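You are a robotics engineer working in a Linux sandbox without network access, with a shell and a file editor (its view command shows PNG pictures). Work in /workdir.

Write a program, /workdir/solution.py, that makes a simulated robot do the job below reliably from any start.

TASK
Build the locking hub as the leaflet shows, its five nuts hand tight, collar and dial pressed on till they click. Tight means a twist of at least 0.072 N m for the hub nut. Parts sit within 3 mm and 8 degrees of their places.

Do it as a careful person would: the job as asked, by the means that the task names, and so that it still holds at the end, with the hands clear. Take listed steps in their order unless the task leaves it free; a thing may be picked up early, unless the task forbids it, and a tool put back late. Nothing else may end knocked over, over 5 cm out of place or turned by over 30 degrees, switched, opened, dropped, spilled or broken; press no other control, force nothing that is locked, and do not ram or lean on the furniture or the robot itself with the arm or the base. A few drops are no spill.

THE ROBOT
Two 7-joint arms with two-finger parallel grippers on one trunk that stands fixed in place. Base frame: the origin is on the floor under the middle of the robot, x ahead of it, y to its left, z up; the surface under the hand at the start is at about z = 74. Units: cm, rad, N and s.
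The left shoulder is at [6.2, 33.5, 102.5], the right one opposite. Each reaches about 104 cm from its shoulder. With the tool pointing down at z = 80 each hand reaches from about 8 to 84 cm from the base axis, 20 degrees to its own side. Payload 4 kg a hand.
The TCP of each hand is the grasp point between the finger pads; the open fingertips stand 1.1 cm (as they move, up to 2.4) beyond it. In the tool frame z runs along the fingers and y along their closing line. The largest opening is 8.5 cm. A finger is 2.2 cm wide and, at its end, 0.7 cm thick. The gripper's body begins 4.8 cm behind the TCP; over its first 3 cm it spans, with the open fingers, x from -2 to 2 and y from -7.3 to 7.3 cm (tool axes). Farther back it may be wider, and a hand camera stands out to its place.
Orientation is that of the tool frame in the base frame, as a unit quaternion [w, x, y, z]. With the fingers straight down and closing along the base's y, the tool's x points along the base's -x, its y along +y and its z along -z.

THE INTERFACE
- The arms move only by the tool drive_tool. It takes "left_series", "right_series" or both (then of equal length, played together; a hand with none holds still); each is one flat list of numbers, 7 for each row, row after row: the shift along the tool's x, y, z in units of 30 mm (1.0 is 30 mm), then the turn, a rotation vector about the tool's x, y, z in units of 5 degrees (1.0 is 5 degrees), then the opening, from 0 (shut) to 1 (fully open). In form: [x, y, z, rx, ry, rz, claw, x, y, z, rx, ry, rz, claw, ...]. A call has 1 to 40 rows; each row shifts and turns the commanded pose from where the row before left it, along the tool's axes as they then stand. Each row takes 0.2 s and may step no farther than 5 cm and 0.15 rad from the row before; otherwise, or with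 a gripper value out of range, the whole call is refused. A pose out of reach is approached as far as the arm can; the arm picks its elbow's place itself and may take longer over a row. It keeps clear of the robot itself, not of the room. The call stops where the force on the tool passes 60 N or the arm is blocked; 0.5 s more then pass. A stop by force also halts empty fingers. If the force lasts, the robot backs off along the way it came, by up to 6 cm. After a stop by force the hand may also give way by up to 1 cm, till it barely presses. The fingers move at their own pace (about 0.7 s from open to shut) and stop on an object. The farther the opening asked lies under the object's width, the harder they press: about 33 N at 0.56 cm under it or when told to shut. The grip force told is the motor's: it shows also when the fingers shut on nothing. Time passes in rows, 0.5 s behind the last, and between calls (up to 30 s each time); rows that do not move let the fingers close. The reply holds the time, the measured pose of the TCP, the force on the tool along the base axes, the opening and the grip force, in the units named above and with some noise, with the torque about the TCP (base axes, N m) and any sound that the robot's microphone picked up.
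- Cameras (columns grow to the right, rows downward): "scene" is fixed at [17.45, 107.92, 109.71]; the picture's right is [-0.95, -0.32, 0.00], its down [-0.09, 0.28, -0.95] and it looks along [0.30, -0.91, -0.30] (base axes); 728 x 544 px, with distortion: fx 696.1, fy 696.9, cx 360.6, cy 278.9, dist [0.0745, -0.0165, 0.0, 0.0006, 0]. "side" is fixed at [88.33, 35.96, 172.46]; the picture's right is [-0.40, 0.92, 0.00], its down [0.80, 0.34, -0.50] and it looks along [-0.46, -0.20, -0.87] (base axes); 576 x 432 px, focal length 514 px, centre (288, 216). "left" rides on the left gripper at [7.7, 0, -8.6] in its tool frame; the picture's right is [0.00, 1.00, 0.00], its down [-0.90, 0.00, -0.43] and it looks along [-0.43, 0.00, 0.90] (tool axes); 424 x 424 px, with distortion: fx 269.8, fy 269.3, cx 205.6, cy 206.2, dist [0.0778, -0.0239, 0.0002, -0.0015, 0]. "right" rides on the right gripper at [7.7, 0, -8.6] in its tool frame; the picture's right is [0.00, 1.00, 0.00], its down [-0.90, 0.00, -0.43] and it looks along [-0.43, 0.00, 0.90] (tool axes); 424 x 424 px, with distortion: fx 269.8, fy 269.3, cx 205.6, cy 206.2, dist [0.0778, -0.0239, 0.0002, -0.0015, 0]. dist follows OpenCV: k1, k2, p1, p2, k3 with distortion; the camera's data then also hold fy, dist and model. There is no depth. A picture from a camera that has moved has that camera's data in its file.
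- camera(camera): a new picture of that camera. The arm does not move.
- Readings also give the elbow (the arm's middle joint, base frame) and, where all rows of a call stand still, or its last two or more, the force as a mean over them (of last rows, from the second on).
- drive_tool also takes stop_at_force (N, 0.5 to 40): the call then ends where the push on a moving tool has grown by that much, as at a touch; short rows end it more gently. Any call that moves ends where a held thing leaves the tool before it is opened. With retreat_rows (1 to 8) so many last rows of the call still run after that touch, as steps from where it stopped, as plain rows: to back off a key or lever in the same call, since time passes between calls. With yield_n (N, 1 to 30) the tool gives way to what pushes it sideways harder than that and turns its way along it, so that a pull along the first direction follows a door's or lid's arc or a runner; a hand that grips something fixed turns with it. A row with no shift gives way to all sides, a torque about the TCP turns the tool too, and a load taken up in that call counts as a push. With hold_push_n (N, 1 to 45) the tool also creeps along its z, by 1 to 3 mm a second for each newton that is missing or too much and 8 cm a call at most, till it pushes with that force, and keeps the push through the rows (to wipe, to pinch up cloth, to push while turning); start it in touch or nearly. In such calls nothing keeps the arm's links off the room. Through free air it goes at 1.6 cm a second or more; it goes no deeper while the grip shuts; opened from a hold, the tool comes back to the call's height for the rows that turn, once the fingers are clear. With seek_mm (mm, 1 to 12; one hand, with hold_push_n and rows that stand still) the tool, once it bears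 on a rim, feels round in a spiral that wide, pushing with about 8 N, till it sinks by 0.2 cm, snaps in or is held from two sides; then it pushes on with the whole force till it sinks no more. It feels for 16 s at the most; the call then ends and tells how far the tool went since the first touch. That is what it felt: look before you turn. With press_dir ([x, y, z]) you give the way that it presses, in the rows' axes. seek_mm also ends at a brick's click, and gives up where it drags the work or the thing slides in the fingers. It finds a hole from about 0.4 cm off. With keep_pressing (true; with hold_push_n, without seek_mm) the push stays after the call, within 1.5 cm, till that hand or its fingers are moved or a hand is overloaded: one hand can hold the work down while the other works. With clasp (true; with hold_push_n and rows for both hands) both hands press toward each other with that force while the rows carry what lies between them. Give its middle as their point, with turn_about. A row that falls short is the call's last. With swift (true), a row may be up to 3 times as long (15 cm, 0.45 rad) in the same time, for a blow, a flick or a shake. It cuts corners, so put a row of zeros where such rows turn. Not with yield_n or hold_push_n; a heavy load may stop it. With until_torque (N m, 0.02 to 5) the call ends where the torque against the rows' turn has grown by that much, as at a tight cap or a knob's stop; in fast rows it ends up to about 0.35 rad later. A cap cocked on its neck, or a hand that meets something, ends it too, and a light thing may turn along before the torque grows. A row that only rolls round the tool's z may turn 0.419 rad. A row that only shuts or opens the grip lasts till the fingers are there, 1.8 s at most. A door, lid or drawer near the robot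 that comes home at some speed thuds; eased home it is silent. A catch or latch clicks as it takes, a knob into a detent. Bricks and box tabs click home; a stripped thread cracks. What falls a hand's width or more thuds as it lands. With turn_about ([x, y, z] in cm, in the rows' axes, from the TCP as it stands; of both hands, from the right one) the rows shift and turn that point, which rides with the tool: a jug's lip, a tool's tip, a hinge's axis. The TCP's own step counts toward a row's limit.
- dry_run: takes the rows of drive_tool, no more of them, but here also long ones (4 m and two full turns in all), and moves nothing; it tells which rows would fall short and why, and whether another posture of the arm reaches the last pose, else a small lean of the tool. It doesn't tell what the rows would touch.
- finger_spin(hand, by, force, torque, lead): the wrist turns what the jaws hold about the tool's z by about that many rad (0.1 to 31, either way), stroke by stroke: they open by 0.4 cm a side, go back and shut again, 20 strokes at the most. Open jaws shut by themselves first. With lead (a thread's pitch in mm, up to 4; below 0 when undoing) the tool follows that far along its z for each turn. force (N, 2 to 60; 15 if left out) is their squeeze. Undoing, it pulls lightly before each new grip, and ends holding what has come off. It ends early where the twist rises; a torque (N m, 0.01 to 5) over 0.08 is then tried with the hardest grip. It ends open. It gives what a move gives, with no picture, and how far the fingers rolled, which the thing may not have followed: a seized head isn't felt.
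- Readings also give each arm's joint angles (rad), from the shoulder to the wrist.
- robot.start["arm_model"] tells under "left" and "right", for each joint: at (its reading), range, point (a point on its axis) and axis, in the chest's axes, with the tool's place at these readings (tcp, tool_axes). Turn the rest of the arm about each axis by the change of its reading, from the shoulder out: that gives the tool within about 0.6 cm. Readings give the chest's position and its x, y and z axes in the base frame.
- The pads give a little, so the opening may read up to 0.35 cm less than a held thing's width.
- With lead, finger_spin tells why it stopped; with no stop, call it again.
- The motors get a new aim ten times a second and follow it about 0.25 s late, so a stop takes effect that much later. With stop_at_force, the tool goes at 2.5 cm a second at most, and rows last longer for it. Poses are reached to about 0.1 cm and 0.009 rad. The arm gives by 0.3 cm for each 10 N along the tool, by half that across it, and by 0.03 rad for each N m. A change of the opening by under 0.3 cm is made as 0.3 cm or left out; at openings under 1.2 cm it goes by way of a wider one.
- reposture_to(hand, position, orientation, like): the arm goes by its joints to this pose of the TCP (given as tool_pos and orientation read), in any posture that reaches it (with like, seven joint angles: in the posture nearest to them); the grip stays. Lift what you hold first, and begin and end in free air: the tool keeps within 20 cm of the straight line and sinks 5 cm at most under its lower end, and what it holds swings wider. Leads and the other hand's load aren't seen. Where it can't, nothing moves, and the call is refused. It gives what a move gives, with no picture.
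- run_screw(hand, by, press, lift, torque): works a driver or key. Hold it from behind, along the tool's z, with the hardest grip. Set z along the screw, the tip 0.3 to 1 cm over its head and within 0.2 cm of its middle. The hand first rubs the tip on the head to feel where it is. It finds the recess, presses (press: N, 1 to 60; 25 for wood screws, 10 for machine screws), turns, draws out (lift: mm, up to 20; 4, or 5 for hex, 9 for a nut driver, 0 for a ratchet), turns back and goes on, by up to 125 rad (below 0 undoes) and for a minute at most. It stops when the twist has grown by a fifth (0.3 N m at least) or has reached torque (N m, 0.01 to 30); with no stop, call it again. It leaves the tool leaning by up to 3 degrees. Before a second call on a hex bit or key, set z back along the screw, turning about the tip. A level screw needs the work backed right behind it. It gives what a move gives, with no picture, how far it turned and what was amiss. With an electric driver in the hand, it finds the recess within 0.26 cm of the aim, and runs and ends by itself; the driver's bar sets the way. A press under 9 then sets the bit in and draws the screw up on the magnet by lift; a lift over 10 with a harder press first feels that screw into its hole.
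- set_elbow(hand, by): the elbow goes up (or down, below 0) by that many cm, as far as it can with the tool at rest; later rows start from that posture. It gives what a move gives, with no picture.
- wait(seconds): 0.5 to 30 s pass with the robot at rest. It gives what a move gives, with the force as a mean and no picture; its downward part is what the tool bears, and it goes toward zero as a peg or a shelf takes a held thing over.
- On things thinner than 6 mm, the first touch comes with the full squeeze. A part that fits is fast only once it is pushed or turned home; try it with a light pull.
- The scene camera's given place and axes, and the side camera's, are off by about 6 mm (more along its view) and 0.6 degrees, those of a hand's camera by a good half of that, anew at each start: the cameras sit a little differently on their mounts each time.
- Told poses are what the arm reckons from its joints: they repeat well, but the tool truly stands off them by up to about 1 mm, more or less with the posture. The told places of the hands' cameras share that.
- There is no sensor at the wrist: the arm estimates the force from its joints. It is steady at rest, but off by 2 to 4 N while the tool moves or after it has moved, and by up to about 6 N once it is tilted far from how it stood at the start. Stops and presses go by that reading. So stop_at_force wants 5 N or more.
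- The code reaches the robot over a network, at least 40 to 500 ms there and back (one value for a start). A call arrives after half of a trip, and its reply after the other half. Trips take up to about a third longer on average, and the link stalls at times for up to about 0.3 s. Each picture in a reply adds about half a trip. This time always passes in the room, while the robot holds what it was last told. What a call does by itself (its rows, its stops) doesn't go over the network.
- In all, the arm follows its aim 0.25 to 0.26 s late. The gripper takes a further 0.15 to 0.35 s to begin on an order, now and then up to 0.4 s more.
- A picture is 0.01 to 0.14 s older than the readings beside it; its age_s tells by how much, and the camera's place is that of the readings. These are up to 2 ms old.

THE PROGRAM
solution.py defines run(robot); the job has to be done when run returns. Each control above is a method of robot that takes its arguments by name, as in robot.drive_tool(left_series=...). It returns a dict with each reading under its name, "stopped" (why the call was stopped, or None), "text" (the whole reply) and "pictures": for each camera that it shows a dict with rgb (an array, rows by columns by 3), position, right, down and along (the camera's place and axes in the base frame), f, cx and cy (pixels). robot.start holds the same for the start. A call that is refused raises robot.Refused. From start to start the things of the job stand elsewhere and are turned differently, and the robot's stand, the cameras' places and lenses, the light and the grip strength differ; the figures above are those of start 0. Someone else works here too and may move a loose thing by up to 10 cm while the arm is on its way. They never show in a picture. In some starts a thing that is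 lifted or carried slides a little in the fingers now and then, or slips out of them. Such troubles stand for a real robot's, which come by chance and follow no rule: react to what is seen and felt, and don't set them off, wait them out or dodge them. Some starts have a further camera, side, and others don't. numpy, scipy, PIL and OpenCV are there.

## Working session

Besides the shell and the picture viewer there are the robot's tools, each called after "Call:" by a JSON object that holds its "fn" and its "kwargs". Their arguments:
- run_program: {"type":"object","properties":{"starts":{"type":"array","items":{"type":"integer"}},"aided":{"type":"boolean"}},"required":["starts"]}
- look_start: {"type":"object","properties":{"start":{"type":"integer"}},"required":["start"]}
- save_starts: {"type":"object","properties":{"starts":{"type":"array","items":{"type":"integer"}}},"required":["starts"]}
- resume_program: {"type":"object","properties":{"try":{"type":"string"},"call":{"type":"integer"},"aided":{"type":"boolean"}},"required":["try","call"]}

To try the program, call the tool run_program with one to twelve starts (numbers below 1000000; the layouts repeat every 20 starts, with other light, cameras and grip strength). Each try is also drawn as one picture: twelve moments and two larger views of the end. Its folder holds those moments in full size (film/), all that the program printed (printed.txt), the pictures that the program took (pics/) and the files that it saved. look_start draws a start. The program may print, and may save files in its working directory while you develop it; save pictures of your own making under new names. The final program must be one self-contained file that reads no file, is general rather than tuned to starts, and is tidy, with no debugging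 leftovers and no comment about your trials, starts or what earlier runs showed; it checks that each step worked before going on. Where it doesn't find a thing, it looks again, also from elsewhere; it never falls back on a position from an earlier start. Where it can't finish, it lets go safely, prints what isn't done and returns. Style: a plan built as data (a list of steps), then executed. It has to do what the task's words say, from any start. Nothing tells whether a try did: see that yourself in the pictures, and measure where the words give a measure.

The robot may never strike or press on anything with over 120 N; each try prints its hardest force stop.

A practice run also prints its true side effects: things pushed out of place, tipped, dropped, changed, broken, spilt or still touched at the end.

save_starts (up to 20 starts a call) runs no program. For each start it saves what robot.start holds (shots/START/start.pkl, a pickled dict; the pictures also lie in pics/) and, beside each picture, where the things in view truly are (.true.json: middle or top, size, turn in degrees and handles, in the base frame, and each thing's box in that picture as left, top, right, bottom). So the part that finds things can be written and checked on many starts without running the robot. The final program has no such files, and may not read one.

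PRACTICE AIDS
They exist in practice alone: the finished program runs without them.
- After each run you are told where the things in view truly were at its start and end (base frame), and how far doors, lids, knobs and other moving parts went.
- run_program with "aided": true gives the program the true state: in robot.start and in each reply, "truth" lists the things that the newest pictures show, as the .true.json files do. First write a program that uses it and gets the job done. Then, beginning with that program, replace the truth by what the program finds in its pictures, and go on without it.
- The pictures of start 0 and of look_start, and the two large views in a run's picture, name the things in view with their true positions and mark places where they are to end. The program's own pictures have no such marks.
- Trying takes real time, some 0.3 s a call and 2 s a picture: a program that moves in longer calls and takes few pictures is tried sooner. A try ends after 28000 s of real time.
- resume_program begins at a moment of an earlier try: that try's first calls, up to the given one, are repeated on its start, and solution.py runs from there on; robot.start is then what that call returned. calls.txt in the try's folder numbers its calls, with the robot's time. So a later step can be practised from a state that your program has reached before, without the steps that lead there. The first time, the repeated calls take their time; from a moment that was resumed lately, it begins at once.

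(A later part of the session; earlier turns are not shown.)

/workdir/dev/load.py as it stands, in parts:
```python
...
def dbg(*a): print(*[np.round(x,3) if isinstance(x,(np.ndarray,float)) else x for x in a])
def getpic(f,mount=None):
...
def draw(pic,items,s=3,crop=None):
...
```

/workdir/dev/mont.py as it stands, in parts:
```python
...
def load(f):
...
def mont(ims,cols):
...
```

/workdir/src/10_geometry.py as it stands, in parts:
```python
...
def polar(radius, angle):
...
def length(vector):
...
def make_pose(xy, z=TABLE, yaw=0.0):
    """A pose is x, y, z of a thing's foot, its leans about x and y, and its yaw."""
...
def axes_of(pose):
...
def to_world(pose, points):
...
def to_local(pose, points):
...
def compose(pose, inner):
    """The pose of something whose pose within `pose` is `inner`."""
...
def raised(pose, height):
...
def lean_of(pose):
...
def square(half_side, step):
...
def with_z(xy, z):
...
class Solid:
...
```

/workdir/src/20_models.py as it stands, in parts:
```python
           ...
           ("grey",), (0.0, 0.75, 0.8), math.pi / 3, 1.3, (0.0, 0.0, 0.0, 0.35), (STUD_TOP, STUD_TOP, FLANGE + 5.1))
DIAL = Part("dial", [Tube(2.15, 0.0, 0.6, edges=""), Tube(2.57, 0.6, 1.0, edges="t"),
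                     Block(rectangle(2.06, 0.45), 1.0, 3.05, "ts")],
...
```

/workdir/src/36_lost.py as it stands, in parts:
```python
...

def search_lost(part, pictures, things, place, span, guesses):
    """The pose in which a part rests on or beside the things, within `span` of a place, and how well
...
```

View /workdir/dev/a.png

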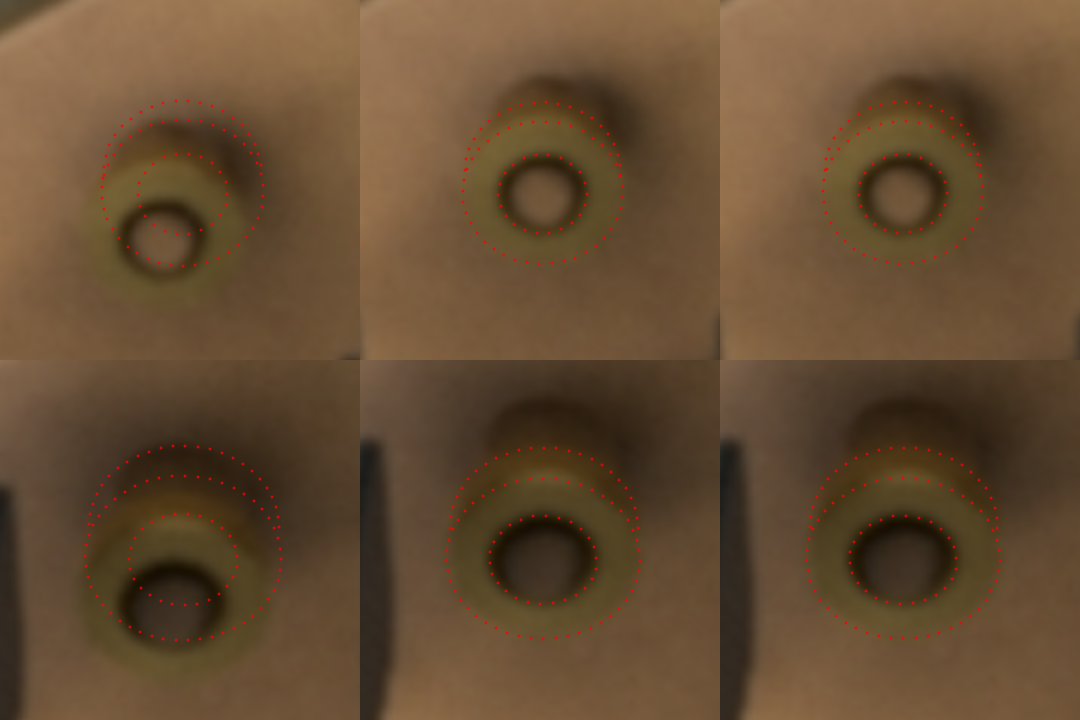

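```bash
cd /workdir && python - <<'E'
import re
s=open('src/20_models.py').read()
s=s.replace('DIAL = Part("dial",','DIAL = Part("hub dial",')
open('src/20_models.py','w').write(s)
s=open('src/36_lost.py').read()
i=s.index('def search_lost')
s=s[:i]+'''def beyond(picture, things):
    """The picture for what may lie on or behind the things, and a mask of where their own edges are not."""
    new = np.ones(picture.clear.shape, np.uint8)
    for thing in things:
        picture = picture.behind(thing.solids, thing.pose)
    for thing in things:
        _, pixels, _ = picture.edges([solid.showing("tibjs") for solid in thing.solids], thing.pose, 1.0)
        new[tuple(np.round(pixels).astype(int).T[::-1])] = 0
    return picture, cv2.erode(new, np.ones((3, 3), np.uint8))


def edge_maps(picture, new, reach):
    """For each of six directions, how clearly an edge runs that way within `reach` pixels of each pixel."""
    pixels = np.stack(np.meshgrid(*map(np.arange, new.shape[::-1])), -1)
    contrast = np.array([picture.contrast(pixels, normal) for normal in polar(1.0, np.arange(6) * math.pi / 6)])
    clarity = np.maximum(contrast - np.roll(contrast, 3, 0) - 0.015, 0)
    disc = (np.linalg.norm(square(reach, 1), axis=-1) < reach + 0.5).astype(np.uint8)
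    maps = np.array([cv2.dilate(each / (each + 0.08) * new * (picture.clear > 0), disc) for each in clarity], np.float32)
    return maps - 0.5 * maps.mean(0)


def likely_rests(part, views, things, place, span, count):
    """The resting poses whose edges lie best on the pictures', on a coarse grid."""
    cell = max(0.25, part.radius / 8)
    grid = place[:2] + square(span + length(part.hull.max(0)) + cell, cell)
    tops = ground(things, grid)
    level = with_z(grid, tops + part.height / 2)
    tinted = np.mean([picture.sample(picture.tint(*part.colours), picture.project(level)) for picture, _ in views], 0)
    tinted = cv2.dilate(tinted, np.ones((17, 17) if part.radius > 1 else (7, 7), np.uint8))
    spots = np.flatnonzero((tinted > 0.4) & (np.linalg.norm(grid - place[:2], axis=-1) <= span))
    maps = [edge_maps(picture, new, round(0.55 * cell * picture.focal[0] / length(picture.camera()[0] - place)))
            for picture, new in views]
    found = []
    for pose, stable, heights in rests(part, tops.astype(np.float32), spots, cell) if len(spots) else ():
        shifts = with_z(grid.reshape(-1, 2)[spots[stable]], heights).astype(np.float32)
        scores = []
        for (picture, _), clarity in zip(views, maps):
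            eye = to_local(pose, picture.camera()[0] - place)
            points, along = edges_seen(part.solids, eye, 2 * cell)
            points, along = to_world(pose, points[::len(points) // 40 + 1]), along[::len(points) // 40 + 1] @ axes_of(pose).T
            run = picture.project(place + points + 0.01 * along) - picture.project(place + points)
            way = np.round(np.arctan2(run[:, 1], run[:, 0]) * 6 / math.pi + 3).astype(int) % 6
            pixels = np.round(picture.project(shifts[:, None] + points)).astype(int).clip(0, len(picture.clear) - 1)
            scores.append(clarity[way, pixels[..., 1], pixels[..., 0]].mean(1))
        score = np.average(np.sort(scores, 0), 0, np.arange(1, len(views) + 1))
        found += [(score[k], pose + np.r_[shifts[k], 0, 0, 0]) for k in np.argsort(-score)[:count]]
    chosen = []
    for _, pose in sorted(found, key=lambda each: -each[0]):
        if sum(length(part.middle(pose) - part.middle(other)) < 2.5 * cell for other in chosen) < 6:
            chosen.append(pose)
        if len(chosen) == count:
            break
    return chosen


def settle(part, views, guess, free=1.0):
    """Fits a pose near a guess. Tells the share of the part's edges that are found and are no other thing's."""
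    pictures = [picture.within(guess) for picture, _ in views]
    spread = np.array([0.4, 0.4, 0.4 * free, 0.3 * free, 0.3 * free, 0.3 * bool(part.period)])
    pose = compose(guess, fit(pictures, part.solids, np.zeros(6), spread, reaches=(5.0, 3.0, 2.0, 1.5))[0])
    hits = []
    for picture, new in views:
        points, pixels, _, weight = picture.match(part.solids, pose, 1.5)
        near = np.linalg.norm(pixels - picture.project(to_world(pose, points)), axis=1) < 0.9
        hits += list(np.minimum(3 * weight, 1) * near * (0.3 + 0.7 * picture.sample(new, pixels, cv2.INTER_NEAREST)))
    return pose, sum(hits) / (len(hits) + 20)


def search_lost(part, pictures, things, place, span, guesses):
    """The pose in which a part rests on or beside the things, within `span` of a place, and how well
    the pictures bear it out."""
    things = [thing for thing in things if min(thing.room(with_z(place[:2] + square(span + 5, 2.0).reshape(-1, 2), thing.pose[2])), default=9) < 3]
    views = [beyond(picture, things) for picture in pictures]
    found = [(make_pose(place), 0.0)]
    for guess in guesses + likely_rests(part, views, things, place, span, 30) if views else ():
        pose, share = settle(part, views, guess)
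        points = to_world(pose, part.filling)
        sunk = np.mean(points[:, 2] < ground(things, points[:, :2]) - 0.25)
        dbg('  cand', part.middle(guess), round(np.degrees(lean_of(guess))), '->', to_world(pose, [0, 0, part.height / 2]), round(np.degrees(lean_of(pose))), share, sunk)  #DEV
        found.append((pose, share - sunk))
    return max(found, key=lambda each: each[1])
'''
open('src/36_lost.py','w').write(s)
E
cat > dev/ls.py <<'E'
import sys,time
from load import *
P={p.name:p for p in STOCK}; P['dial']=DIAL
def unpack(T):
    out=[]
    for n,pose,x in T:
        if n: out.append(Thing(P[n].solids,pose,P[n]))
        elif x=='rack': out.append(Thing(RACK,pose))
        else:
            sol=[]
            for k,d in x[1]:
                o=object.__new__(globals()[k]); o.__dict__.update(d); sol.append(o)
            out.append(Thing(sol,pose))
    return out
def case(f):
    S=pickle.load(open(f,'rb')); d=os.path.dirname(f); pics=[getpic(f'{d}/p{k:03d}.pkl') for k in S['pics']]
    part=P[S['part']]; things=unpack(S['things'])
    T=pickle.load(open(f'{d}/p{S["pics"][-1]:03d}.pkl','rb'))['truth'] if pics else []
    T=[t for t in T or [] if t['name']==part.name and length(np.array(t['centre'][:2])-S['place'][:2])<S['span']+1 and t['centre'][2]>70]
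    # things dropped earlier in the experiment are unknown to the bench: any of them is a right answer
    T=[t for t in T if all(x.part is not part or length(x.pose[:2]-t['centre'][:2])>1 for x in things)]
    return S,part,pics,things,T
if __name__=='__main__':
    V='-v' in sys.argv; ims=[]
    if not V: dbg=lambda *a:None
    fs=[f for a in sys.argv[1:] if a[0]!='-' for f in sorted(glob.glob('/workdir/runs/'+a+'.pkl'))]
    for f in fs:
        S,part,pics,things,T=case(f)
        if not pics or ('-w' in sys.argv and S['span']<8) or ('-c' in sys.argv and S['span']>8): continue
        t0=time.time(); seat=compose(S['hub'],raised(S['site'],part.heights[2]))
        pose,share=search_lost(part,pics,things,np.array(S['place']),S['span'],[seat])
        c=to_world(pose,[0,0,part.height/2]); t=min(T,key=lambda t:length(c-t['centre']),default=None)
        err=length(c-t['centre']) if t else -1
        print(f[-14:-4],part.name[-6:],S['span'],'%.2f'%share,np.round(c-S['hub'][:3],1),round(np.degrees(lean_of(pose))),'| true',t and (np.round(t['centre']-S['hub'][:3],1),t['tilt']),'err %.2f'%err,'BAD' if err>0.35 else '','%.0fs'%(time.time()-t0),flush=True)
        if '-d' in sys.argv:
            for p in pics:
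                im=draw(p,[(part.solids,pose)],4 if part.radius<2 else 2); cc=(p.project(np.array(t['centre']) if t and '-t' in sys.argv else c))*(4 if part.radius<2 else 2)
                ims.append(cv2.getRectSubPix(im,(300,300),(float(cc[0]),float(cc[1]))))
    if ims: cv2.imwrite('a.png',mont(ims,4))
E
cd dev; (python ls.py '018_start82/s*' > /tmp/o1 2>&1 &) ; python ls.py '018_start83/s*' ; sleep 20; cat /tmp/o1
```

```text
  cand [47.419 -3.926 79.4  ] 0 -> [47.438 -3.932 79.388] 1 0.08 0.0
  cand [ 51.037 -14.362  74.69 ] 8 -> [ 50.991 -14.274  74.598] 11 0.807 0.0
  cand [ 51.037 -14.037  74.924] 16 -> [ 50.993 -14.273  74.601] 11 0.812 0.0
  cand [ 51.037 -14.037  74.736] 8 -> [ 50.991 -14.273  74.601] 11 0.806 0.0
  cand [ 51.037 -14.037  74.924] 16 -> [ 50.993 -14.273  74.602] 11 0.811 0.0
  cand [ 50.712 -14.362  74.69 ] 8 -> [ 50.991 -14.273  74.601] 11 0.807 0.0
  cand [ 51.362 -14.362  74.69 ] 8 -> [ 50.993 -14.274  74.598] 11 0.806 0.0
  cand [ 50.712 -13.712  75.379] 25 -> [ 50.992 -14.271  74.614] 11 0.805 0.0
  cand [ 50.387 -13.712  75.379] 25 -> [ 50.47  -13.609  75.257] 29 0.24 0.0
  cand [ 50.387 -13.712  75.574] 33 -> [ 50.493 -13.694  75.28 ] 31 0.25 0.0
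  cand [ 50.712 -13.387  75.432] 25 -> [ 50.776 -13.478  75.226] 29 0.269 0.0
  cand [ 50.712 -13.387  75.588] 33 -> [ 50.911 -13.472  75.315] 30 0.27 0.0
  cand [ 51.362 -13.387  75.379] 25 -> [ 51.424 -13.416  75.235] 27 0.233 0.0
  cand [ 51.687 -14.037  74.924] 16 -> [ 51.309 -14.183  74.532] 27 0.345 0.159
  cand [ 51.037 -15.012  74.2  ] 0 -> [ 50.991 -14.277  74.581] 10 0.807 0.0
  cand [ 50.062 -13.712  75.432] 25 -> [ 50.221 -13.697  75.461] 28 0.252 0.0
  cand [ 51.362 -15.012  74.2  ] 0 -> [ 50.993 -14.277  74.584] 10 0.806 0.0
  cand [ 51.687 -14.687  74.641] 8 -> [ 50.993 -14.274  74.589] 11 0.809 0.0
  cand [ 50.387 -14.362  74.69 ] 8 -> [ 50.99  -14.273  74.601] 11 0.805 0.0
  cand [ 50.712 -15.012  74.2  ] 0 -> [ 50.991 -14.278  74.579] 10 0.806 0.0
  cand [ 51.037 -13.062  75.574] 33 -> [ 50.994 -13.391  75.355] 29 0.277 0.0
  cand [ 52.012 -14.037  74.924] 16 -> [ 52.175 -14.11   74.718] 18 0.219 0.0
  cand [ 51.687 -13.062  75.432] 25 -> [ 51.677 -13.207  75.008] 22 0.236 0.001
  cand [ 51.687 -15.012  74.2  ] 0 -> [ 51.557 -15.114  74.069] 25 0.25 0.375
  cand [ 50.387 -14.687  74.641] 8 -> [ 50.99  -14.276  74.596] 11 0.809 0.0
  cand [ 52.012 -14.037  74.924] 16 -> [ 51.847 -13.943  75.009] 28 0.202 0.007
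  cand [ 52.012 -14.362  74.69 ] 8 -> [ 52.182 -14.398  74.594] 13 0.216 0.0
  cand [ 50.062 -14.362  74.69 ] 8 -> [ 49.791 -14.264  74.58 ] 11 0.239 0.0
  cand [ 51.037 -15.337  74.2  ] 0 -> [ 51.032 -15.351  73.977] 26 0.224 0.417
  cand [ 52.012 -13.712  74.924] 16 -> [ 51.994 -13.514  74.777] 12 0.219 0.0
  cand [ 50.062 -13.712  76.602] 82 -> [ 50.285 -13.621  76.311] 85 0.259 0.004
art83/s025 washer 13.0 0.81 [  3.6 -10.3   0.6] 11 | true (array([  3.6, -10.4,   0.7]), 11) err 0.10  7s
  cand [47.419 -3.926 79.4  ] 0 -> [47.444 -3.818 79.455] 12 0.099 0.069
  cand [ 51.056 -14.322  74.736] 8 -> [ 50.945 -14.252  74.629] 10 0.774 0.0
  cand [ 51.056 -14.322  74.924] 16 -> [ 50.945 -14.253  74.631] 10 0.78 0.0
  cand [ 50.731 -14.322  74.736] 8 -> [ 50.945 -14.252  74.63 ] 10 0.782 0.0
  cand [ 50.731 -14.322  74.924] 16 -> [ 50.945 -14.252  74.632] 10 0.781 0.0
  cand [ 51.056 -13.997  74.924] 16 -> [ 50.945 -14.252  74.63 ] 10 0.781 0.0
  cand [ 51.056 -13.997  74.924] 16 -> [ 50.944 -14.251  74.629] 10 0.782 0.0
  cand [ 50.731 -13.672  75.379] 25 -> [ 50.78  -13.825  75.111] 21 0.194 0.0
  cand [ 49.106 -12.372  77.402] 82 -> [ 49.072 -12.319  77.329] 82 0.154 0.0
  cand [ 49.431 -12.372  77.402] 82 -> [ 49.314 -12.321  77.409] 81 0.175 0.0
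  cand [ 49.756 -12.372  77.402] 82 -> [ 49.828 -12.341  77.55 ] 81 0.191 0.0
  cand [ 50.406 -12.047  77.402] 82 -> [ 50.4   -12.006  77.401] 80 0.186 0.0
  cand [ 50.406 -13.672  75.574] 33 -> [ 50.376 -13.693  75.459] 32 0.203 0.0
  cand [ 52.031 -12.372  77.4  ] 90 -> [ 52.045 -12.294  77.421] 94 0.174 0.0
  cand [ 50.731 -12.047  77.402] 82 -> [ 50.628 -12.     77.519] 80 0.18 0.0
  cand [ 49.431 -12.372  77.402] 82 -> [ 49.368 -12.412  77.466] 81 0.187 0.0
  cand [ 50.081 -12.047  77.402] 82 -> [ 50.078 -12.036  77.346] 80 0.175 0.0
  cand [ 51.056 -13.347  75.588] 33 -> [ 51.032 -13.475  75.44 ] 33 0.225 0.0
  cand [ 50.406 -13.672  75.379] 25 -> [ 50.44  -13.619  75.369] 29 0.197 0.0
  cand [ 52.031 -12.372  77.4  ] 90 -> [ 51.983 -12.267  77.559] 87 0.178 0.0
  cand [ 49.106 -12.372  77.402] 82 -> [ 49.001 -12.368  77.44 ] 81 0.2 0.0
  cand [ 51.706 -14.322  74.924] 16 -> [ 51.447 -14.246  74.616] 22 0.241 0.053
  cand [ 50.406 -12.047  77.402] 82 -> [ 50.374 -12.006  77.449] 80 0.201 0.0
  cand [ 51.706 -12.372  77.4  ] 90 -> [ 51.759 -12.327  77.47 ] 92 0.168 0.0
  cand [ 50.406 -12.372  77.402] 82 -> [ 50.345 -12.394  77.538] 81 0.176 0.0
  cand [ 51.706 -13.997  74.924] 16 -> [ 51.578 -13.992  74.868] 27 0.211 0.02
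  cand [ 51.706 -14.972  74.641] 8 -> [ 51.797 -15.095  74.499] 11 0.17 0.0
  cand [ 50.731 -12.047  77.402] 82 -> [ 50.706 -11.974  77.539] 80 0.173 0.0
  cand [ 52.356 -12.372  77.4  ] 90 -> [ 52.178 -12.265  77.422] 87 0.162 0.0
  cand [ 51.056 -13.347  76.602] 82 -> [ 50.97  -13.353  76.448] 80 0.206 0.0
  cand [ 53.331 -12.697  76.75 ] 90 -> [ 53.164 -12.528  76.453] 88 0.131 0.035
art83/s029 washer 2.5 0.78 [  3.5 -10.3   0.6] 10 | true (array([  3.6, -10.4,   0.7]), 11) err 0.10  5s
  cand [47.419 -3.926 80.454] 0 -> [47.447 -4.192 80.671] 5 0.238 0.037
  cand [ 51.105 -14.562  75.546] 180 -> [ 50.948 -14.299  75.496] 178 0.436 0.0
  cand [ 50.443 -13.568  76.565] 123 -> [ 50.434 -13.397  75.954] 125 0.277 0.001
  cand [ 50.774 -14.562  75.546] 180 -> [ 50.915 -14.312  75.491] 177 0.442 0.0
  cand [46.468 -6.281 81.85 ] 90 -> [46.385 -6.366 81.954] 91 0.494 0.0
  cand [ 50.774 -13.568  76.565] 123 -> [ 50.605 -13.47   75.973] 128 0.383 0.0
  cand [ 50.774 -13.899  76.472] 123 -> [ 50.869 -13.4    76.278] 121 0.289 0.0
  cand [ 50.774 -13.568  76.471] 115 -> [ 50.733 -13.147  76.243] 110 0.191 0.0
  cand [ 50.443 -13.568  76.547] 131 -> [ 50.381 -13.385  75.9  ] 129 0.323 0.001
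  cand [ 50.774 -13.899  76.482] 131 -> [ 50.824 -13.754  75.796] 143 0.333 0.0
  cand [ 51.105 -14.562  75.807] 172 -> [ 50.922 -14.3    75.553] 177 0.431 0.0
  cand [ 51.105 -14.231  76.034] 164 -> [ 51.106 -14.109  75.221] 165 0.308 0.022
  cand [46.137 -5.949 81.85 ] 90 -> [46.263 -6.236 81.934] 92 0.542 0.014
  cand [ 50.774 -14.562  75.807] 172 -> [ 50.908 -14.307  75.54 ] 177 0.429 0.0
  cand [ 51.105 -14.562  75.807] 172 -> [ 51.019 -14.312  75.545] 178 0.41 0.0
  cand [ 51.437 -13.568  76.472] 123 -> [ 51.424 -13.203  76.573] 122 0.264 0.0
  cand [ 51.105 -12.243  76.452] 41 -> [ 51.116 -12.622  76.569] 43 0.266 0.0
  cand [ 51.437 -13.568  76.472] 123 -> [ 51.473 -13.215  76.529] 120 0.258 0.0
  cand [45.805 -5.618 81.85 ] 90 -> [45.919 -5.993 81.928] 91 0.488 0.009
  cand [ 51.437 -12.243  76.452] 41 -> [ 51.356 -12.642  76.586] 42 0.264 0.0
  cand [ 51.437 -13.899  75.62 ] 16 -> [ 51.48  -13.949  76.18 ] 13 0.179 0.0
  cand [46.799 -6.281 81.85 ] 90 -> [46.434 -6.38  81.88 ] 93 0.45 0.01
  cand [46.137 -5.949 81.85 ] 90 -> [46.079 -6.224 81.866] 89 0.456 0.0
  cand [53.093  4.319 77.45 ] 90 -> [53.249  4.879 77.232] 87 0.217 0.001
  cand [ 50.112 -13.899  76.961] 74 -> [ 50.07  -13.694  76.74 ] 83 0.241 0.0
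  cand [46.468 -6.281 81.85 ] 90 -> [46.441 -6.685 81.677] 87 0.367 0.0
  cand [ 50.112 -14.231  76.472] 123 -> [ 50.02  -13.967  76.284] 135 0.294 0.0
  cand [ 51.437 -13.237  76.442] 139 -> [ 51.609 -12.968  76.02 ] 139 0.238 0.0
  cand [ 51.437 -13.899  75.62 ] 16 -> [ 51.438 -13.933  76.121] 6 0.211 0.0
  cand [ 51.437 -13.237  76.647] 131 -> [ 51.689 -12.922  76.236] 133 0.232 0.0
  cand [52.762  4.319 77.45 ] 90 -> [52.965  4.801 77.203] 89 0.202 0.002
art83/s036 e gear 13.0 0.53 [-1.2 -2.3  7.9] 92 | true (array([-1. , -2.5,  7.9]), 90) err 0.22  12s
  cand [47.419 -3.926 80.454] 0 -> [47.328 -3.873 80.553] 1 0.187 0.0
  cand [46.392 -6.19  81.85 ] 90 -> [46.312 -6.339 81.91 ] 89 0.652 0.0
  cand [46.723 -6.19  81.85 ] 90 -> [46.32  -6.34  81.915] 89 0.654 0.0
  cand [46.392 -5.859 81.979] 82 -> [46.272 -6.258 81.992] 89 0.561 0.0
  cand [46.723 -6.19  81.945] 82 -> [46.314 -6.341 81.917] 89 0.641 0.0
  cand [46.723 -6.522 81.945] 82 -> [46.665 -6.837 81.832] 84 0.258 0.0
  cand [46.061 -5.859 81.85 ] 90 -> [46.011 -6.11  81.932] 89 0.447 0.0
  cand [47.054 -6.522 81.945] 82 -> [47.079 -6.829 81.94 ] 85 0.277 0.003
  cand [47.054 -6.522 81.85 ] 90 -> [47.043 -6.839 81.641] 90 0.351 0.0
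  cand [46.061 -8.178 81.965] 65 -> [46.188 -7.806 82.106] 60 0.272 0.001
  cand [46.061 -7.184 81.85 ] 90 -> [46.4   -7.093 81.664] 88 0.271 0.0
  cand [46.061 -6.853 81.85 ] 90 -> [46.447 -6.597 82.086] 90 0.274 0.012
  cand [46.392 -7.847 81.945] 82 -> [46.575 -7.415 82.142] 80 0.29 0.001
  cand [45.729 -6.522 84.629] 82 -> [45.93  -6.314 84.388] 81 0.25 0.002
  cand [46.061 -5.859 81.945] 82 -> [45.714 -6.163 81.905] 81 0.265 0.003
  cand [45.729 -5.528 81.85 ] 90 -> [45.648 -5.827 81.766] 90 0.299 0.0
  cand [45.729 -5.528 81.85 ] 90 -> [45.899 -6.016 81.908] 89 0.411 0.0
  cand [45.398 -7.184 81.85 ] 90 -> [45.675 -7.123 81.912] 92 0.265 0.003
  cand [45.398 -6.853 81.85 ] 90 -> [45.749 -6.744 81.957] 90 0.292 0.0
  cand [46.061 -7.847 81.945] 82 -> [46.346 -7.341 82.213] 80 0.274 0.006
  cand [45.729 -7.184 81.85 ] 90 -> [46.014 -7.061 81.941] 88 0.247 0.012
  cand [45.729 -5.528 81.85 ] 90 -> [45.47  -5.812 81.429] 92 0.257 0.002
  cand [46.392 -5.859 84.966] 131 -> [46.144 -5.818 84.72 ] 128 0.205 0.0
  cand [46.061 -8.509 81.965] 65 -> [46.31  -8.257 82.151] 67 0.234 0.0
  cand [46.061 -8.509 81.965] 65 -> [46.047 -8.14  82.067] 67 0.244 0.0
  cand [45.067 -5.859 81.85 ] 90 -> [45.388 -5.725 81.884] 93 0.249 0.0
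  cand [45.729 -6.853 81.85 ] 90 -> [46.059 -6.765 81.747] 90 0.257 0.0
  cand [46.723 -4.865 85.845] 82 -> [46.449 -4.957 85.938] 84 0.19 0.0
  cand [46.392 -8.178 81.85 ] 90 -> [46.71  -8.046 81.967] 92 0.261 0.0
  cand [47.386 -5.859 85.395] 147 -> [47.484 -5.91  85.19 ] 151 0.186 0.0
  cand [46.723 -5.859 85.131] 164 -> [46.699 -5.946 84.838] 164 0.213 0.0
art83/s040 e gear 2.5 0.65 [-1.1 -2.4  7.9] 89 | true (array([-1. , -2.5,  7.9]), 90) err 0.10  5s
  cand [47.419 -3.926 81.3  ] 0 -> [47.437 -4.054 80.911] 2 0.153 0.0
  cand [ 51.062 -13.562  76.101] 25 -> [ 51.101 -13.365  75.979] 29 0.219 0.0
  cand [ 50.662 -13.562  76.101] 25 -> [ 50.644 -13.498  76.09 ] 25 0.222 0.0
  cand [ 50.662 -13.562  75.991] 25 -> [ 50.634 -13.506  76.106] 25 0.224 0.0
  cand [ 51.062 -13.562  75.966] 25 -> [ 51.121 -13.408  76.028] 31 0.197 0.0
  cand [ 51.062 -13.962  75.991] 25 -> [ 51.333 -13.942  75.712] 25 0.169 0.0
  cand [ 51.062 -13.162  75.991] 25 -> [ 51.008 -13.236  75.414] 23 0.259 0.039
  cand [ 51.062 -14.762  75.189] 8 -> [ 51.011 -14.9    74.861] 1 0.238 0.03
  cand [ 50.262 -13.962  75.991] 25 -> [ 50.362 -14.147  75.552] 24 0.239 0.007
  cand [ 51.462 -14.762  75.189] 8 -> [ 51.412 -14.77   74.918] 9 0.23 0.03
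  cand [ 51.862 -13.562  75.966] 25 -> [ 51.793 -13.65   75.369] 28 0.206 0.039
  cand [ 51.862 -14.362  75.227] 8 -> [ 51.719 -14.205  75.303] 4 0.185 0.0
  cand [ 51.862 -13.962  75.966] 25 -> [ 51.69  -13.935  75.835] 19 0.218 0.0
  cand [ 50.662 -14.762  75.189] 8 -> [ 50.616 -14.797  74.807] 10 0.255 0.054
  cand [ 50.262 -12.762  76.319] 33 -> [ 50.277 -12.622  76.251] 32 0.196 0.0
  cand [ 50.262 -12.762  76.319] 33 -> [ 50.371 -12.653  76.35 ] 36 0.18 0.0
  cand [ 50.262 -14.762  75.189] 8 -> [ 50.403 -14.569  75.145] 8 0.208 0.003
  cand [ 49.862 -13.962  75.966] 25 -> [ 50.062 -14.066  75.325] 26 0.176 0.037
  cand [ 50.262 -12.362  76.319] 33 -> [ 50.385 -12.357  76.221] 34 0.179 0.0
  cand [ 50.662 -12.362  76.319] 33 -> [ 50.631 -12.296  76.159] 33 0.201 0.0
  cand [ 51.862 -14.762  75.189] 8 -> [ 51.67  -14.56   75.516] 9 0.2 0.0
  cand [ 49.862 -13.962  75.991] 25 -> [ 50.264 -14.057  75.667] 24 0.213 0.003
  cand [ 51.862 -13.162  75.991] 25 -> [ 51.875 -13.331  75.219] 28 0.267 0.076
  cand [45.062 -5.962 82.4  ] 90 -> [45.226 -6.062 82.435] 87 0.227 0.0
  cand [45.462 -4.362 82.467] 82 -> [45.452 -4.359 82.414] 82 0.215 0.0
  cand [45.062 -5.962 82.4  ] 90 -> [45.118 -6.047 82.28 ] 87 0.229 0.001
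  cand [45.062 -5.962 82.4  ] 90 -> [45.127 -6.045 82.275] 93 0.231 0.001
  cand [45.062 -5.962 82.4  ] 90 -> [45.172 -6.073 82.588] 88 0.218 0.0
  cand [45.062 -5.562 82.467] 82 -> [45.136 -5.801 82.192] 83 0.265 0.0
  cand [54.262  4.038 78.068] 74 -> [54.35   4.118 77.669] 74 0.138 0.004
  cand [ 49.862 -10.362  79.508] 74 -> [ 49.883 -10.25   79.545] 74 0.167 0.0
art83/s047 h ring 13.0 0.26 [-2.3 -1.9  8.2] 83 | true None err -1.00  8s
  cand [47.504 -3.998 81.3  ] 0 -> [47.504 -3.998 81.3  ] 0 0.0 0.0
art83/s051 h ring 2.5 0.00 [-35.5   1.8   0.7] 0 | true None err -1.00  0s
  cand [47.419 -3.926 82.4  ] 0 -> [47.374 -3.921 82.19 ] 12 0.207 0.0
  cand [ 51.212 -13.962  74.968] 18 -> [ 51.262 -13.692  75.124] 18 0.286 0.0
  cand [ 51.462 -14.712  74.4  ] 0 -> [ 51.555 -14.615  74.315] 3 0.289 0.0
  cand [ 50.962 -13.712  75.028] 18 -> [ 50.912 -13.588  75.008] 19 0.276 0.002
  cand [ 50.962 -14.712  74.4  ] 0 -> [ 50.872 -14.8    74.387] 6 0.294 0.0
  cand [ 50.712 -14.462  74.4  ] 0 -> [ 50.649 -14.591  74.423] 9 0.274 0.001
  cand [ 51.712 -14.462  74.4  ] 0 -> [ 51.642 -14.437  74.478] 12 0.295 0.006
  cand [ 51.462 -14.212  74.968] 18 -> [ 51.627 -14.1    74.898] 13 0.292 0.0
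  cand [ 51.212 -14.712  74.4  ] 0 -> [ 51.17  -14.757  74.472] 6 0.274 0.0
  cand [ 51.462 -13.962  74.968] 18 -> [ 51.471 -13.805  74.994] 18 0.284 0.0
  cand [ 51.212 -13.962  74.968] 18 -> [ 51.263 -13.706  75.014] 21 0.29 0.0
  cand [ 51.462 -13.962  74.968] 18 -> [ 51.449 -13.789  74.983] 19 0.294 0.0
  cand [ 51.212 -14.462  74.4  ] 0 -> [ 50.999 -14.298  74.798] 1 0.388 0.0
  cand [ 50.712 -13.962  74.968] 18 -> [ 50.566 -13.762  75.168] 21 0.274 0.0
  cand [ 50.712 -14.712  74.4  ] 0 -> [ 50.661 -14.687  74.395] 6 0.284 0.0
  cand [ 50.712 -14.962  74.4  ] 0 -> [ 50.7   -14.875  74.196] 5 0.291 0.044
  cand [ 50.712 -13.962  74.968] 18 -> [ 50.575 -13.754  75.137] 22 0.283 0.0
  cand [ 51.712 -14.712  74.4  ] 0 -> [ 51.631 -14.557  74.412] 10 0.308 0.014
  cand [ 51.712 -13.962  74.968] 18 -> [ 51.615 -13.94   74.795] 10 0.269 0.002
  cand [ 50.712 -13.712  75.028] 18 -> [ 50.666 -13.666  74.959] 18 0.278 0.004
  cand [ 50.462 -14.712  74.4  ] 0 -> [ 50.521 -14.663  74.49 ] 16 0.282 0.033
  cand [ 50.462 -14.462  74.4  ] 0 -> [ 50.517 -14.473  74.516] 16 0.262 0.026
  cand [ 50.462 -14.212  74.968] 18 -> [ 50.372 -14.218  75.077] 18 0.293 0.0
  cand [ 50.462 -13.712  75.028] 18 -> [ 50.597 -13.703  74.93 ] 16 0.27 0.003
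  cand [ 51.962 -14.462  74.4  ] 0 -> [ 51.687 -14.493  74.349] 9 0.296 0.024
  cand [ 51.712 -14.962  74.4  ] 0 -> [ 51.58  -14.707  74.192] 3 0.304 0.04
  cand [ 50.212 -14.712  74.4  ] 0 -> [ 50.402 -14.598  74.465] 7 0.252 0.0
  cand [ 50.712 -13.462  75.219] 27 -> [ 50.725 -13.61   74.933] 25 0.276 0.006
< truncated lines 191-574 >
....5   84.438] 84 0.268 0.0
  cand [39.552  9.989 84.814] 60 -> [39.508  9.953 85.156] 69 0.208 0.0
  cand [40.552 11.739 84.39 ] 80 -> [40.629 11.913 84.378] 73 0.224 0.0
  cand [39.302 10.989 84.553] 100 -> [39.475 11.121 84.538] 115 0.35 0.0
art82/s074 ub nut 2.5 0.59 [-2.3  0.2 10.4] 179 | true (array([-2.3,  0.2, 10.4]), 180) err 0.06  6s
  cand [38.901 13.585 84.947] 0 -> [38.787 13.601 85.142] 6 0.098 0.02
  cand [40.048 11.27  84.598] 160 -> [40.074 11.253 84.542] 163 0.449 0.0
  cand [40.048 11.27  84.619] 160 -> [40.087 11.228 84.461] 169 0.431 0.0
  cand [40.048 11.27  84.6  ] 160 -> [40.031 11.23  84.507] 163 0.43 0.0
  cand [39.798 11.27  84.775] 140 -> [39.923 11.218 84.612] 148 0.389 0.0
  cand [40.048 11.02  84.598] 160 -> [40.1   11.121 84.408] 173 0.487 0.0
  cand [40.048 11.02  84.635] 160 -> [40.132 11.102 84.406] 173 0.496 0.0
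  cand [40.298 11.02  84.453] 180 -> [40.166 11.115 84.397] 176 0.451 0.0
  cand [37.798  6.27  77.08 ] 100 -> [37.704  6.238 77.163] 91 0.683 0.0
  cand [37.548  6.27  76.993] 100 -> [37.663  6.279 77.078] 91 0.642 0.0
  cand [37.798  6.27  76.993] 100 -> [37.671  6.274 77.072] 91 0.659 0.0
  cand [37.798  6.27  76.993] 100 -> [37.714  6.224 77.115] 91 0.653 0.0
  cand [37.798  6.27  77.081] 100 -> [37.717  6.221 77.09 ] 91 0.649 0.0
  cand [37.798  6.52  77.08 ] 100 -> [37.592  6.362 77.235] 91 0.581 0.0
  cand [45.048 11.77  84.553] 100 -> [45.143 11.807 84.594] 106 0.32 0.0
  cand [44.548 11.77  84.505] 120 -> [44.606 11.677 84.575] 126 0.397 0.0
  cand [44.798 11.52  84.553] 100 -> [44.801 11.603 84.411] 112 0.256 0.0
  cand [45.048 11.77  84.553] 100 -> [45.001 11.742 84.543] 108 0.323 0.0
  cand [45.048 11.52  84.64 ] 100 -> [44.922 11.451 84.631] 105 0.253 0.0
  cand [44.798 11.52  84.713] 120 -> [44.769 11.616 84.604] 124 0.405 0.0
  cand [41.298  8.02  84.553] 100 -> [41.426  8.156 84.67 ] 99 0.355 0.0
  cand [41.548  8.02  84.553] 100 -> [41.595  8.029 84.729] 102 0.326 0.0
  cand [39.548 11.52  84.766] 120 -> [39.763 11.487 84.633] 128 0.343 0.0
  cand [40.048 11.77  84.718] 140 -> [40.051 11.652 84.49 ] 141 0.344 0.0
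  cand [39.548 10.77  84.814] 60 -> [39.568 10.746 84.649] 65 0.3 0.0
  cand [38.298  6.27  77.256] 60 -> [38.094  6.361 77.191] 55 0.308 0.0
  cand [37.298  6.77  77.08 ] 100 -> [37.262  6.633 77.294] 91 0.449 0.0
  cand [41.548  8.02  84.64 ] 100 -> [41.597  8.054 84.82 ] 100 0.304 0.0
  cand [37.298  6.77  76.993] 100 -> [37.22   6.708 77.299] 88 0.416 0.0
  cand [41.548  7.77  84.553] 100 -> [41.678  7.844 84.625] 93 0.284 0.0
  cand [40.048 10.52  84.775] 140 -> [40.051 10.721 84.82 ] 142 0.306 0.0
art82/s081 ub nut 13.0 0.68 [-4.8 -4.8  3.2] 91 | true (array([-4.9, -4.7,  2.9]), 92) err 0.29  12s
  cand [38.901 13.585 84.947] 0 -> [38.855 13.549 84.929] 6 0.196 0.038
  cand [37.557  6.23  76.993] 100 -> [37.653  6.348 76.681] 105 0.544 0.009
  cand [37.557  6.23  77.081] 100 -> [37.682  6.356 76.721] 104 0.527 0.005
  cand [37.807  6.23  77.081] 100 -> [37.754  6.268 77.138] 104 0.462 0.0
  cand [37.557  6.23  77.121] 20 -> [37.725  6.278 77.197] 17 0.4 0.0
  cand [37.807  6.48  76.993] 100 -> [37.753  6.392 76.876] 99 0.632 0.0
  cand [37.557  6.48  77.121] 20 -> [37.705  6.541 76.98 ] 16 0.402 0.0
  cand [37.557  6.98  77.08 ] 100 -> [37.747  7.011 76.79 ] 104 0.263 0.004
  cand [36.557  6.23  76.887] 80 -> [36.511  6.266 76.909] 73 0.204 0.0
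  cand [38.057  5.98  77.254] 60 -> [37.953  6.289 76.901] 73 0.519 0.001
  cand [37.557  6.98  77.081] 100 -> [37.726  7.079 76.542] 109 0.298 0.061
  cand [37.057  5.48  76.83 ] 80 -> [37.175  5.542 77.003] 74 0.18 0.0
  cand [37.057  5.73  76.887] 80 -> [37.066  5.703 76.863] 74 0.201 0.0
  cand [36.807  5.98  76.887] 80 -> [36.87   5.941 76.767] 75 0.229 0.0
  cand [36.807  5.73  76.83 ] 80 -> [37.024  5.695 76.941] 74 0.198 0.0
  cand [37.057  5.73  76.887] 80 -> [37.049  5.711 76.889] 75 0.207 0.0
  cand [37.307  5.48  76.95 ] 100 -> [37.362  5.391 76.997] 105 0.209 0.0
  cand [37.557  6.98  76.993] 100 -> [37.782  7.031 76.392] 113 0.363 0.158
  cand [36.557  5.98  76.83 ] 80 -> [36.729  6.044 76.847] 74 0.219 0.0
  cand [38.307  6.23  76.993] 100 -> [38.048  6.254 76.83 ] 99 0.351 0.0
  cand [36.557  6.23  76.973] 80 -> [36.527  6.252 76.899] 73 0.208 0.0
  cand [36.557  6.23  76.935] 80 -> [36.526  6.229 76.948] 73 0.195 0.0
  cand [36.307  6.48  76.887] 80 -> [36.459  6.398 76.76 ] 73 0.234 0.0
  cand [37.557  6.98  77.129] 120 -> [37.7    6.906 77.304] 124 0.338 0.0
  cand [37.307  6.98  77.129] 120 -> [37.387  6.856 76.888] 134 0.291 0.001
  cand [39.807  6.48  84.534] 100 -> [39.732  6.361 84.724] 96 0.131 0.0
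  cand [37.307  5.48  76.887] 80 -> [37.175  5.556 76.996] 75 0.2 0.0
  cand [37.557  4.98  76.95 ] 100 -> [37.644  5.096 76.965] 102 0.23 0.0
  cand [36.307  6.48  76.973] 80 -> [36.385  6.495 76.757] 73 0.216 0.0
  cand [36.057  6.73  76.973] 80 -> [36.076  6.752 77.048] 72 0.262 0.0
  cand [37.557  5.23  76.973] 80 -> [37.612  5.171 77.109] 76 0.207 0.0
art82/s085 ub nut 2.5 0.63 [-4.8 -4.7  2.9] 99 | true (array([-4.9, -4.7,  2.9]), 92) err 0.18  5s
  cand [43.816 15.272 84.947] 0 -> [43.781 15.309 85.016] 14 0.093 0.027
  cand [40.048 11.27  84.598] 160 -> [40.096 11.254 84.464] 168 0.488 0.0
  cand [40.048 11.27  84.6  ] 160 -> [40.065 11.261 84.485] 164 0.462 0.0
  cand [40.048 11.27  84.619] 160 -> [40.101 11.234 84.448] 170 0.468 0.0
  cand [40.048 11.02  84.598] 160 -> [39.976 11.145 84.48 ] 159 0.45 0.0
  cand [40.048 11.27  84.453] 180 -> [40.146 11.159 84.408] 175 0.527 0.0
  cand [40.048 11.27  84.618] 20 -> [40.054 11.258 84.751] 25 0.362 0.0
  cand [37.798  6.27  76.993] 100 -> [37.715  6.306 76.882] 93 0.737 0.0
  cand [37.548  6.27  76.993] 100 -> [37.709  6.314 76.876] 94 0.716 0.0
  cand [40.298  9.27  84.553] 100 -> [40.315  9.354 84.508] 95 0.526 0.0
  cand [37.798  6.27  77.08 ] 100 -> [37.76   6.257 76.95 ] 93 0.679 0.0
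  cand [37.798  6.27  77.081] 100 -> [37.725  6.289 76.919] 93 0.737 0.0
  cand [45.048 11.77  84.553] 100 -> [45.097 11.788 84.684] 104 0.371 0.0
  cand [40.298  9.27  84.641] 100 -> [40.319  9.353 84.513] 95 0.483 0.0
  cand [37.798  6.27  77.081] 100 -> [37.728  6.292 76.896] 93 0.748 0.0
  cand [37.798  6.27  76.993] 100 -> [37.719  6.308 76.868] 94 0.705 0.0
  cand [40.298  9.27  84.64 ] 100 -> [40.324  9.352 84.504] 95 0.513 0.0
  cand [40.298  9.52  84.553] 100 -> [40.285  9.521 84.612] 96 0.427 0.0
  cand [45.048 11.77  84.553] 100 -> [44.912 11.755 84.523] 112 0.361 0.0
  cand [40.298  9.52  84.64 ] 100 -> [40.292  9.471 84.635] 93 0.396 0.0
  cand [40.298  9.52  84.641] 100 -> [40.35   9.531 84.593] 95 0.408 0.0
  cand [40.048 11.77  84.718] 140 -> [40.073 11.646 84.494] 143 0.328 0.0
  cand [44.548 11.77  84.505] 120 -> [44.611 11.685 84.538] 130 0.419 0.0
  cand [45.048 11.52  84.553] 100 -> [44.958 11.701 84.584] 109 0.286 0.0
  cand [44.798 12.02  84.635] 160 -> [44.757 11.8   84.45 ] 150 0.391 0.0
  cand [44.798 11.77  84.553] 100 -> [44.812 11.701 84.533] 116 0.3 0.0
  cand [41.798  8.77  84.553] 100 -> [41.814  8.764 84.204] 107 0.298 0.02
  cand [41.548  8.02  84.64 ] 100 -> [41.491  8.107 84.77 ] 99 0.417 0.0
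  cand [41.798  8.02  84.553] 100 -> [41.793  8.05  84.541] 99 0.404 0.0
  cand [39.798 10.77  84.775] 140 -> [39.829 10.915 84.554] 140 0.363 0.0
  cand [40.298 11.77  84.808] 40 -> [40.267 11.649 84.629] 38 0.245 0.0
art82/s093 ub nut 13.0 0.75 [-4.8 -4.8  2.9] 93 | true (array([-4.9, -4.7,  2.9]), 92) err 0.13  11s
  cand [43.816 15.272 84.947] 0 -> [43.93  15.356 84.951] 11 0.112 0.053
  cand [39.954 11.411 84.637] 160 -> [39.995 11.355 84.427] 162 0.48 0.0
  cand [39.954 11.411 84.666] 160 -> [40.013 11.351 84.431] 163 0.508 0.0
  cand [39.954 11.411 84.635] 160 -> [40.005 11.381 84.447] 161 0.508 0.0
  cand [39.954 11.161 84.666] 160 -> [39.904 11.253 84.597] 149 0.446 0.0
  cand [39.954 11.161 84.635] 160 -> [39.913 11.177 84.597] 149 0.429 0.0
  cand [40.204 11.161 84.453] 180 -> [40.166 11.27  84.412] 178 0.563 0.0
  cand [40.454  9.411 84.553] 100 -> [40.324  9.398 84.514] 98 0.536 0.0
  cand [40.454  9.411 84.64 ] 100 -> [40.334  9.402 84.509] 98 0.53 0.0
  cand [40.204  9.661 84.553] 100 -> [40.211  9.67  84.568] 102 0.406 0.0
  cand [40.454  9.661 84.641] 100 -> [40.375  9.558 84.641] 91 0.388 0.0
  cand [40.204  9.411 84.814] 60 -> [40.304  9.398 84.757] 64 0.427 0.0
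  cand [40.204  9.411 84.816] 60 -> [40.302  9.403 84.758] 64 0.42 0.0
  cand [39.704 10.911 84.775] 140 -> [39.816 11.13  84.462] 146 0.466 0.0
  cand [39.954  9.161 84.64 ] 100 -> [39.923  9.215 84.58 ] 98 0.463 0.0
  cand [40.704  9.661 84.53 ] 100 -> [40.63   9.692 84.596] 97 0.381 0.0
  cand [41.454  7.911 84.64 ] 100 -> [41.535  8.107 84.59 ] 106 0.359 0.0
  cand [41.454  7.911 84.553] 100 -> [41.555  8.105 84.571] 108 0.325 0.0
  cand [41.704  7.911 84.64 ] 100 -> [41.652  8.071 84.574] 108 0.323 0.0
  cand [39.954  9.911 84.553] 100 -> [40.063  9.867 84.409] 100 0.422 0.0
  cand [41.704  7.911 84.553] 100 -> [41.638  8.094 84.499] 109 0.352 0.0
  cand [39.954 10.661 84.718] 140 -> [39.96  10.932 84.545] 141 0.415 0.0
  cand [41.204  8.161 84.553] 100 -> [41.122  8.261 84.568] 107 0.329 0.0
  cand [40.954  8.161 84.64 ] 100 -> [41.072  8.221 84.764] 103 0.458 0.0
  cand [39.954  9.911 84.64 ] 100 -> [40.085  9.859 84.445] 100 0.379 0.0
  cand [40.204 10.661 84.761] 140 -> [40.156 10.87  84.442] 147 0.352 0.001
  cand [39.454 10.911 84.553] 100 -> [39.479 10.903 84.418] 103 0.354 0.0
  cand [40.954  8.161 84.553] 100 -> [41.082  8.222 84.774] 103 0.466 0.0
  cand [41.954  8.161 84.64 ] 100 -> [41.982  8.29  84.411] 99 0.373 0.0
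  cand [39.454 10.161 84.816] 60 -> [39.506 10.152 84.618] 65 0.378 0.0
  cand [41.954  8.161 84.641] 100 -> [41.945  8.297 84.403] 99 0.373 0.0
art82/s097 ub nut 2.5 0.56 [-2.4  0.2 10.4] 178 | true (array([-2.3,  0.2, 10.4]), 180) err 0.08  6s
  cand [38.986  8.39  84.947] 0 -> [39.057  8.429 85.301] 4 0.399 0.0
  cand [40.048 11.27  84.598] 160 -> [40.07  11.322 84.573] 161 0.379 0.0
  cand [40.048 11.27  84.619] 160 -> [40.109 11.247 84.516] 169 0.442 0.0
  cand [39.798 11.27  84.775] 140 -> [39.901 11.238 84.546] 151 0.414 0.0
  cand [40.048 11.27  84.618] 20 -> [40.058 11.283 84.766] 25 0.332 0.0
  cand [40.048 11.27  84.6  ] 160 -> [40.089 11.256 84.488] 169 0.446 0.0
  cand [40.298 11.27  84.453] 180 -> [40.237 11.227 84.475] 178 0.467 0.0
  cand [39.798 11.02  84.775] 140 -> [39.811 11.038 84.544] 144 0.386 0.0
  cand [37.798  6.27  77.08 ] 100 -> [37.743  6.249 77.223] 91 0.659 0.0
  cand [40.298  9.27  84.641] 100 -> [40.328  9.361 84.628] 100 0.532 0.0
  cand [37.798  6.27  76.993] 100 -> [37.79   6.206 77.238] 91 0.64 0.0
  cand [40.298  9.27  84.553] 100 -> [40.33   9.363 84.634] 100 0.513 0.0
  cand [39.048  8.27  85.733] 180 -> [39.019  8.338 85.533] 168 0.429 0.002
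  cand [40.298  9.27  84.64 ] 100 -> [40.333  9.369 84.649] 100 0.514 0.0
  cand [37.798  6.27  77.081] 100 -> [37.772  6.23  77.194] 91 0.653 0.0
  cand [37.798  6.27  76.993] 100 -> [37.74   6.257 77.195] 91 0.628 0.0
  cand [37.798  6.27  77.081] 100 -> [37.742  6.261 77.149] 92 0.649 0.0
  cand [38.048  6.27  77.256] 60 -> [37.916  6.257 77.18 ] 77 0.534 0.0
  cand [37.548  6.77  77.08 ] 100 -> [37.723  6.699 76.998] 114 0.274 0.0
  cand [45.048 11.77  84.553] 100 -> [45.076 11.805 84.607] 105 0.314 0.0
  cand [40.298  9.27  84.814] 60 -> [40.297  9.35  84.599] 64 0.446 0.0
  cand [39.048  8.52  85.733] 180 -> [39.103  8.576 85.751] 170 0.343 0.0
  cand [40.298  9.52  84.553] 100 -> [40.292  9.476 84.641] 92 0.439 0.0
  cand [39.048  8.27  85.733] 180 -> [39.008  8.31  85.549] 169 0.417 0.0
  cand [40.298  9.52  84.641] 100 -> [40.389  9.511 84.606] 92 0.426 0.0
  cand [39.048  8.52  85.733] 180 -> [39.071  8.429 85.664] 174 0.38 0.0
  cand [44.798 11.52  84.553] 100 -> [44.789 11.669 84.603] 116 0.31 0.0
  cand [39.048  8.27  85.816] 160 -> [39.018  8.342 85.507] 164 0.453 0.006
  cand [44.798 11.77  84.553] 100 -> [44.886 11.807 84.298] 101 0.317 0.0
  cand [39.048  8.52  85.733] 180 -> [39.057  8.4   85.612] 171 0.406 0.0
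  cand [45.048 12.02  84.553] 100 -> [44.923 11.939 84.263] 94 0.321 0.001
art82/s104 ub nut 13.0 0.66 [-4.8 -4.8  3.2] 91 | true (array([-4.9, -4.7,  2.9]), 92) err 0.36 BAD 11s
  cand [38.986  8.39  84.947] 0 -> [38.948  8.477 85.491] 2 0.483 0.0
  cand [40.19   9.564 84.553] 100 -> [40.271  9.512 84.63 ] 88 0.431 0.0
  cand [38.94   8.564 85.733] 180 -> [38.984  8.626 85.625] 174 0.287 0.0
  cand [38.94   8.314 85.733] 180 -> [38.948  8.394 85.499] 170 0.339 0.004
  cand [38.94   8.564 85.733] 180 -> [38.994  8.607 85.528] 174 0.293 0.0
  cand [38.94   8.314 85.733] 180 -> [38.997  8.387 85.555] 168 0.369 0.0
  cand [40.19   9.564 84.64 ] 100 -> [40.267  9.51  84.64 ] 88 0.432 0.0
  cand [38.94   8.314 85.733] 180 -> [39.006  8.394 85.614] 170 0.322 0.0
  cand [38.94   8.564 85.733] 180 -> [38.928  8.634 85.505] 175 0.327 0.0
  cand [39.94   9.564 84.641] 100 -> [39.864  9.533 84.718] 106 0.383 0.0
  cand [40.19   9.314 84.816] 60 -> [40.199  9.403 84.75 ] 57 0.344 0.0
  cand [40.19   9.314 84.814] 60 -> [40.18   9.445 84.796] 56 0.362 0.0
  cand [40.19   9.564 84.553] 100 -> [40.323  9.499 84.518] 94 0.474 0.0
  cand [37.94   6.314 77.256] 60 -> [37.838  6.326 77.066] 78 0.619 0.0
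  cand [37.94   6.314 77.254] 60 -> [37.827  6.339 77.034] 78 0.611 0.0
  cand [37.69   6.564 77.256] 60 -> [37.739  6.455 77.039] 78 0.638 0.0
  cand [40.19   8.814 84.816] 60 -> [40.202  8.856 84.758] 69 0.364 0.0
  cand [40.44   8.564 84.64 ] 100 -> [40.444  8.615 84.704] 89 0.389 0.0
  cand [37.69   6.314 77.121] 20 -> [37.731  6.361 77.212] 18 0.384 0.0
  cand [37.94   6.314 77.254] 60 -> [37.827  6.331 77.022] 79 0.601 0.0
  cand [38.19   6.314 77.256] 60 -> [37.966  6.206 77.238] 72 0.498 0.0
  cand [40.19   8.814 84.814] 60 -> [40.204  8.846 84.802] 68 0.378 0.0
  cand [39.44   9.814 84.553] 100 -> [39.375  9.898 84.562] 102 0.417 0.0
  cand [39.19   9.814 84.64 ] 100 -> [39.185  9.86  84.847] 97 0.381 0.0
  cand [39.19   9.814 84.641] 100 -> [39.081  9.855 84.794] 97 0.403 0.0
  cand [39.44   9.814 84.641] 100 -> [39.496  9.801 84.526] 104 0.422 0.0
  cand [40.44   8.814 84.553] 100 -> [40.416  8.813 84.582] 94 0.35 0.0
  cand [40.19   8.564 84.641] 100 -> [40.143  8.608 84.673] 105 0.373 0.0
  cand [39.44   9.564 84.814] 60 -> [39.496  9.677 84.652] 69 0.355 0.0
  cand [40.44   8.564 84.641] 100 -> [40.462  8.614 84.748] 90 0.439 0.0
  cand [37.19   6.814 77.129] 120 -> [37.37   6.912 76.901] 131 0.352 0.0
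art82/s108 ub nut 2.5 0.64 [-4.8 -4.6  3. ] 78 | true (array([-4.9, -4.7,  2.9]), 92) err 0.25  5s/workdir/src/36_lost.py:84: RuntimeWarning: Mean of empty slice.
  scores.append(clarity[way, pixels[..., 1], pixels[..., 0]].mean(1))
numpy/_core/_methods.py:136: RuntimeWarning: invalid value encountered in divide
  ret = um.true_divide(
Traceback (most recent call last):
  File "/workdir/dev/ls.py", line 28, in <module>
    S,part,pics,things,T=case(f)
                         ~~~~^^^
  File "/workdir/dev/ls.py", line 16, in case
    S=pickle.load(open(f,'rb')); d=os.path.dirname(f); pics=[getpic(f'{d}/p{k:03d}.pkl') for k in S['pics']]
                                                                                                  ~^^^^^^^^
KeyError: 'pics'
```

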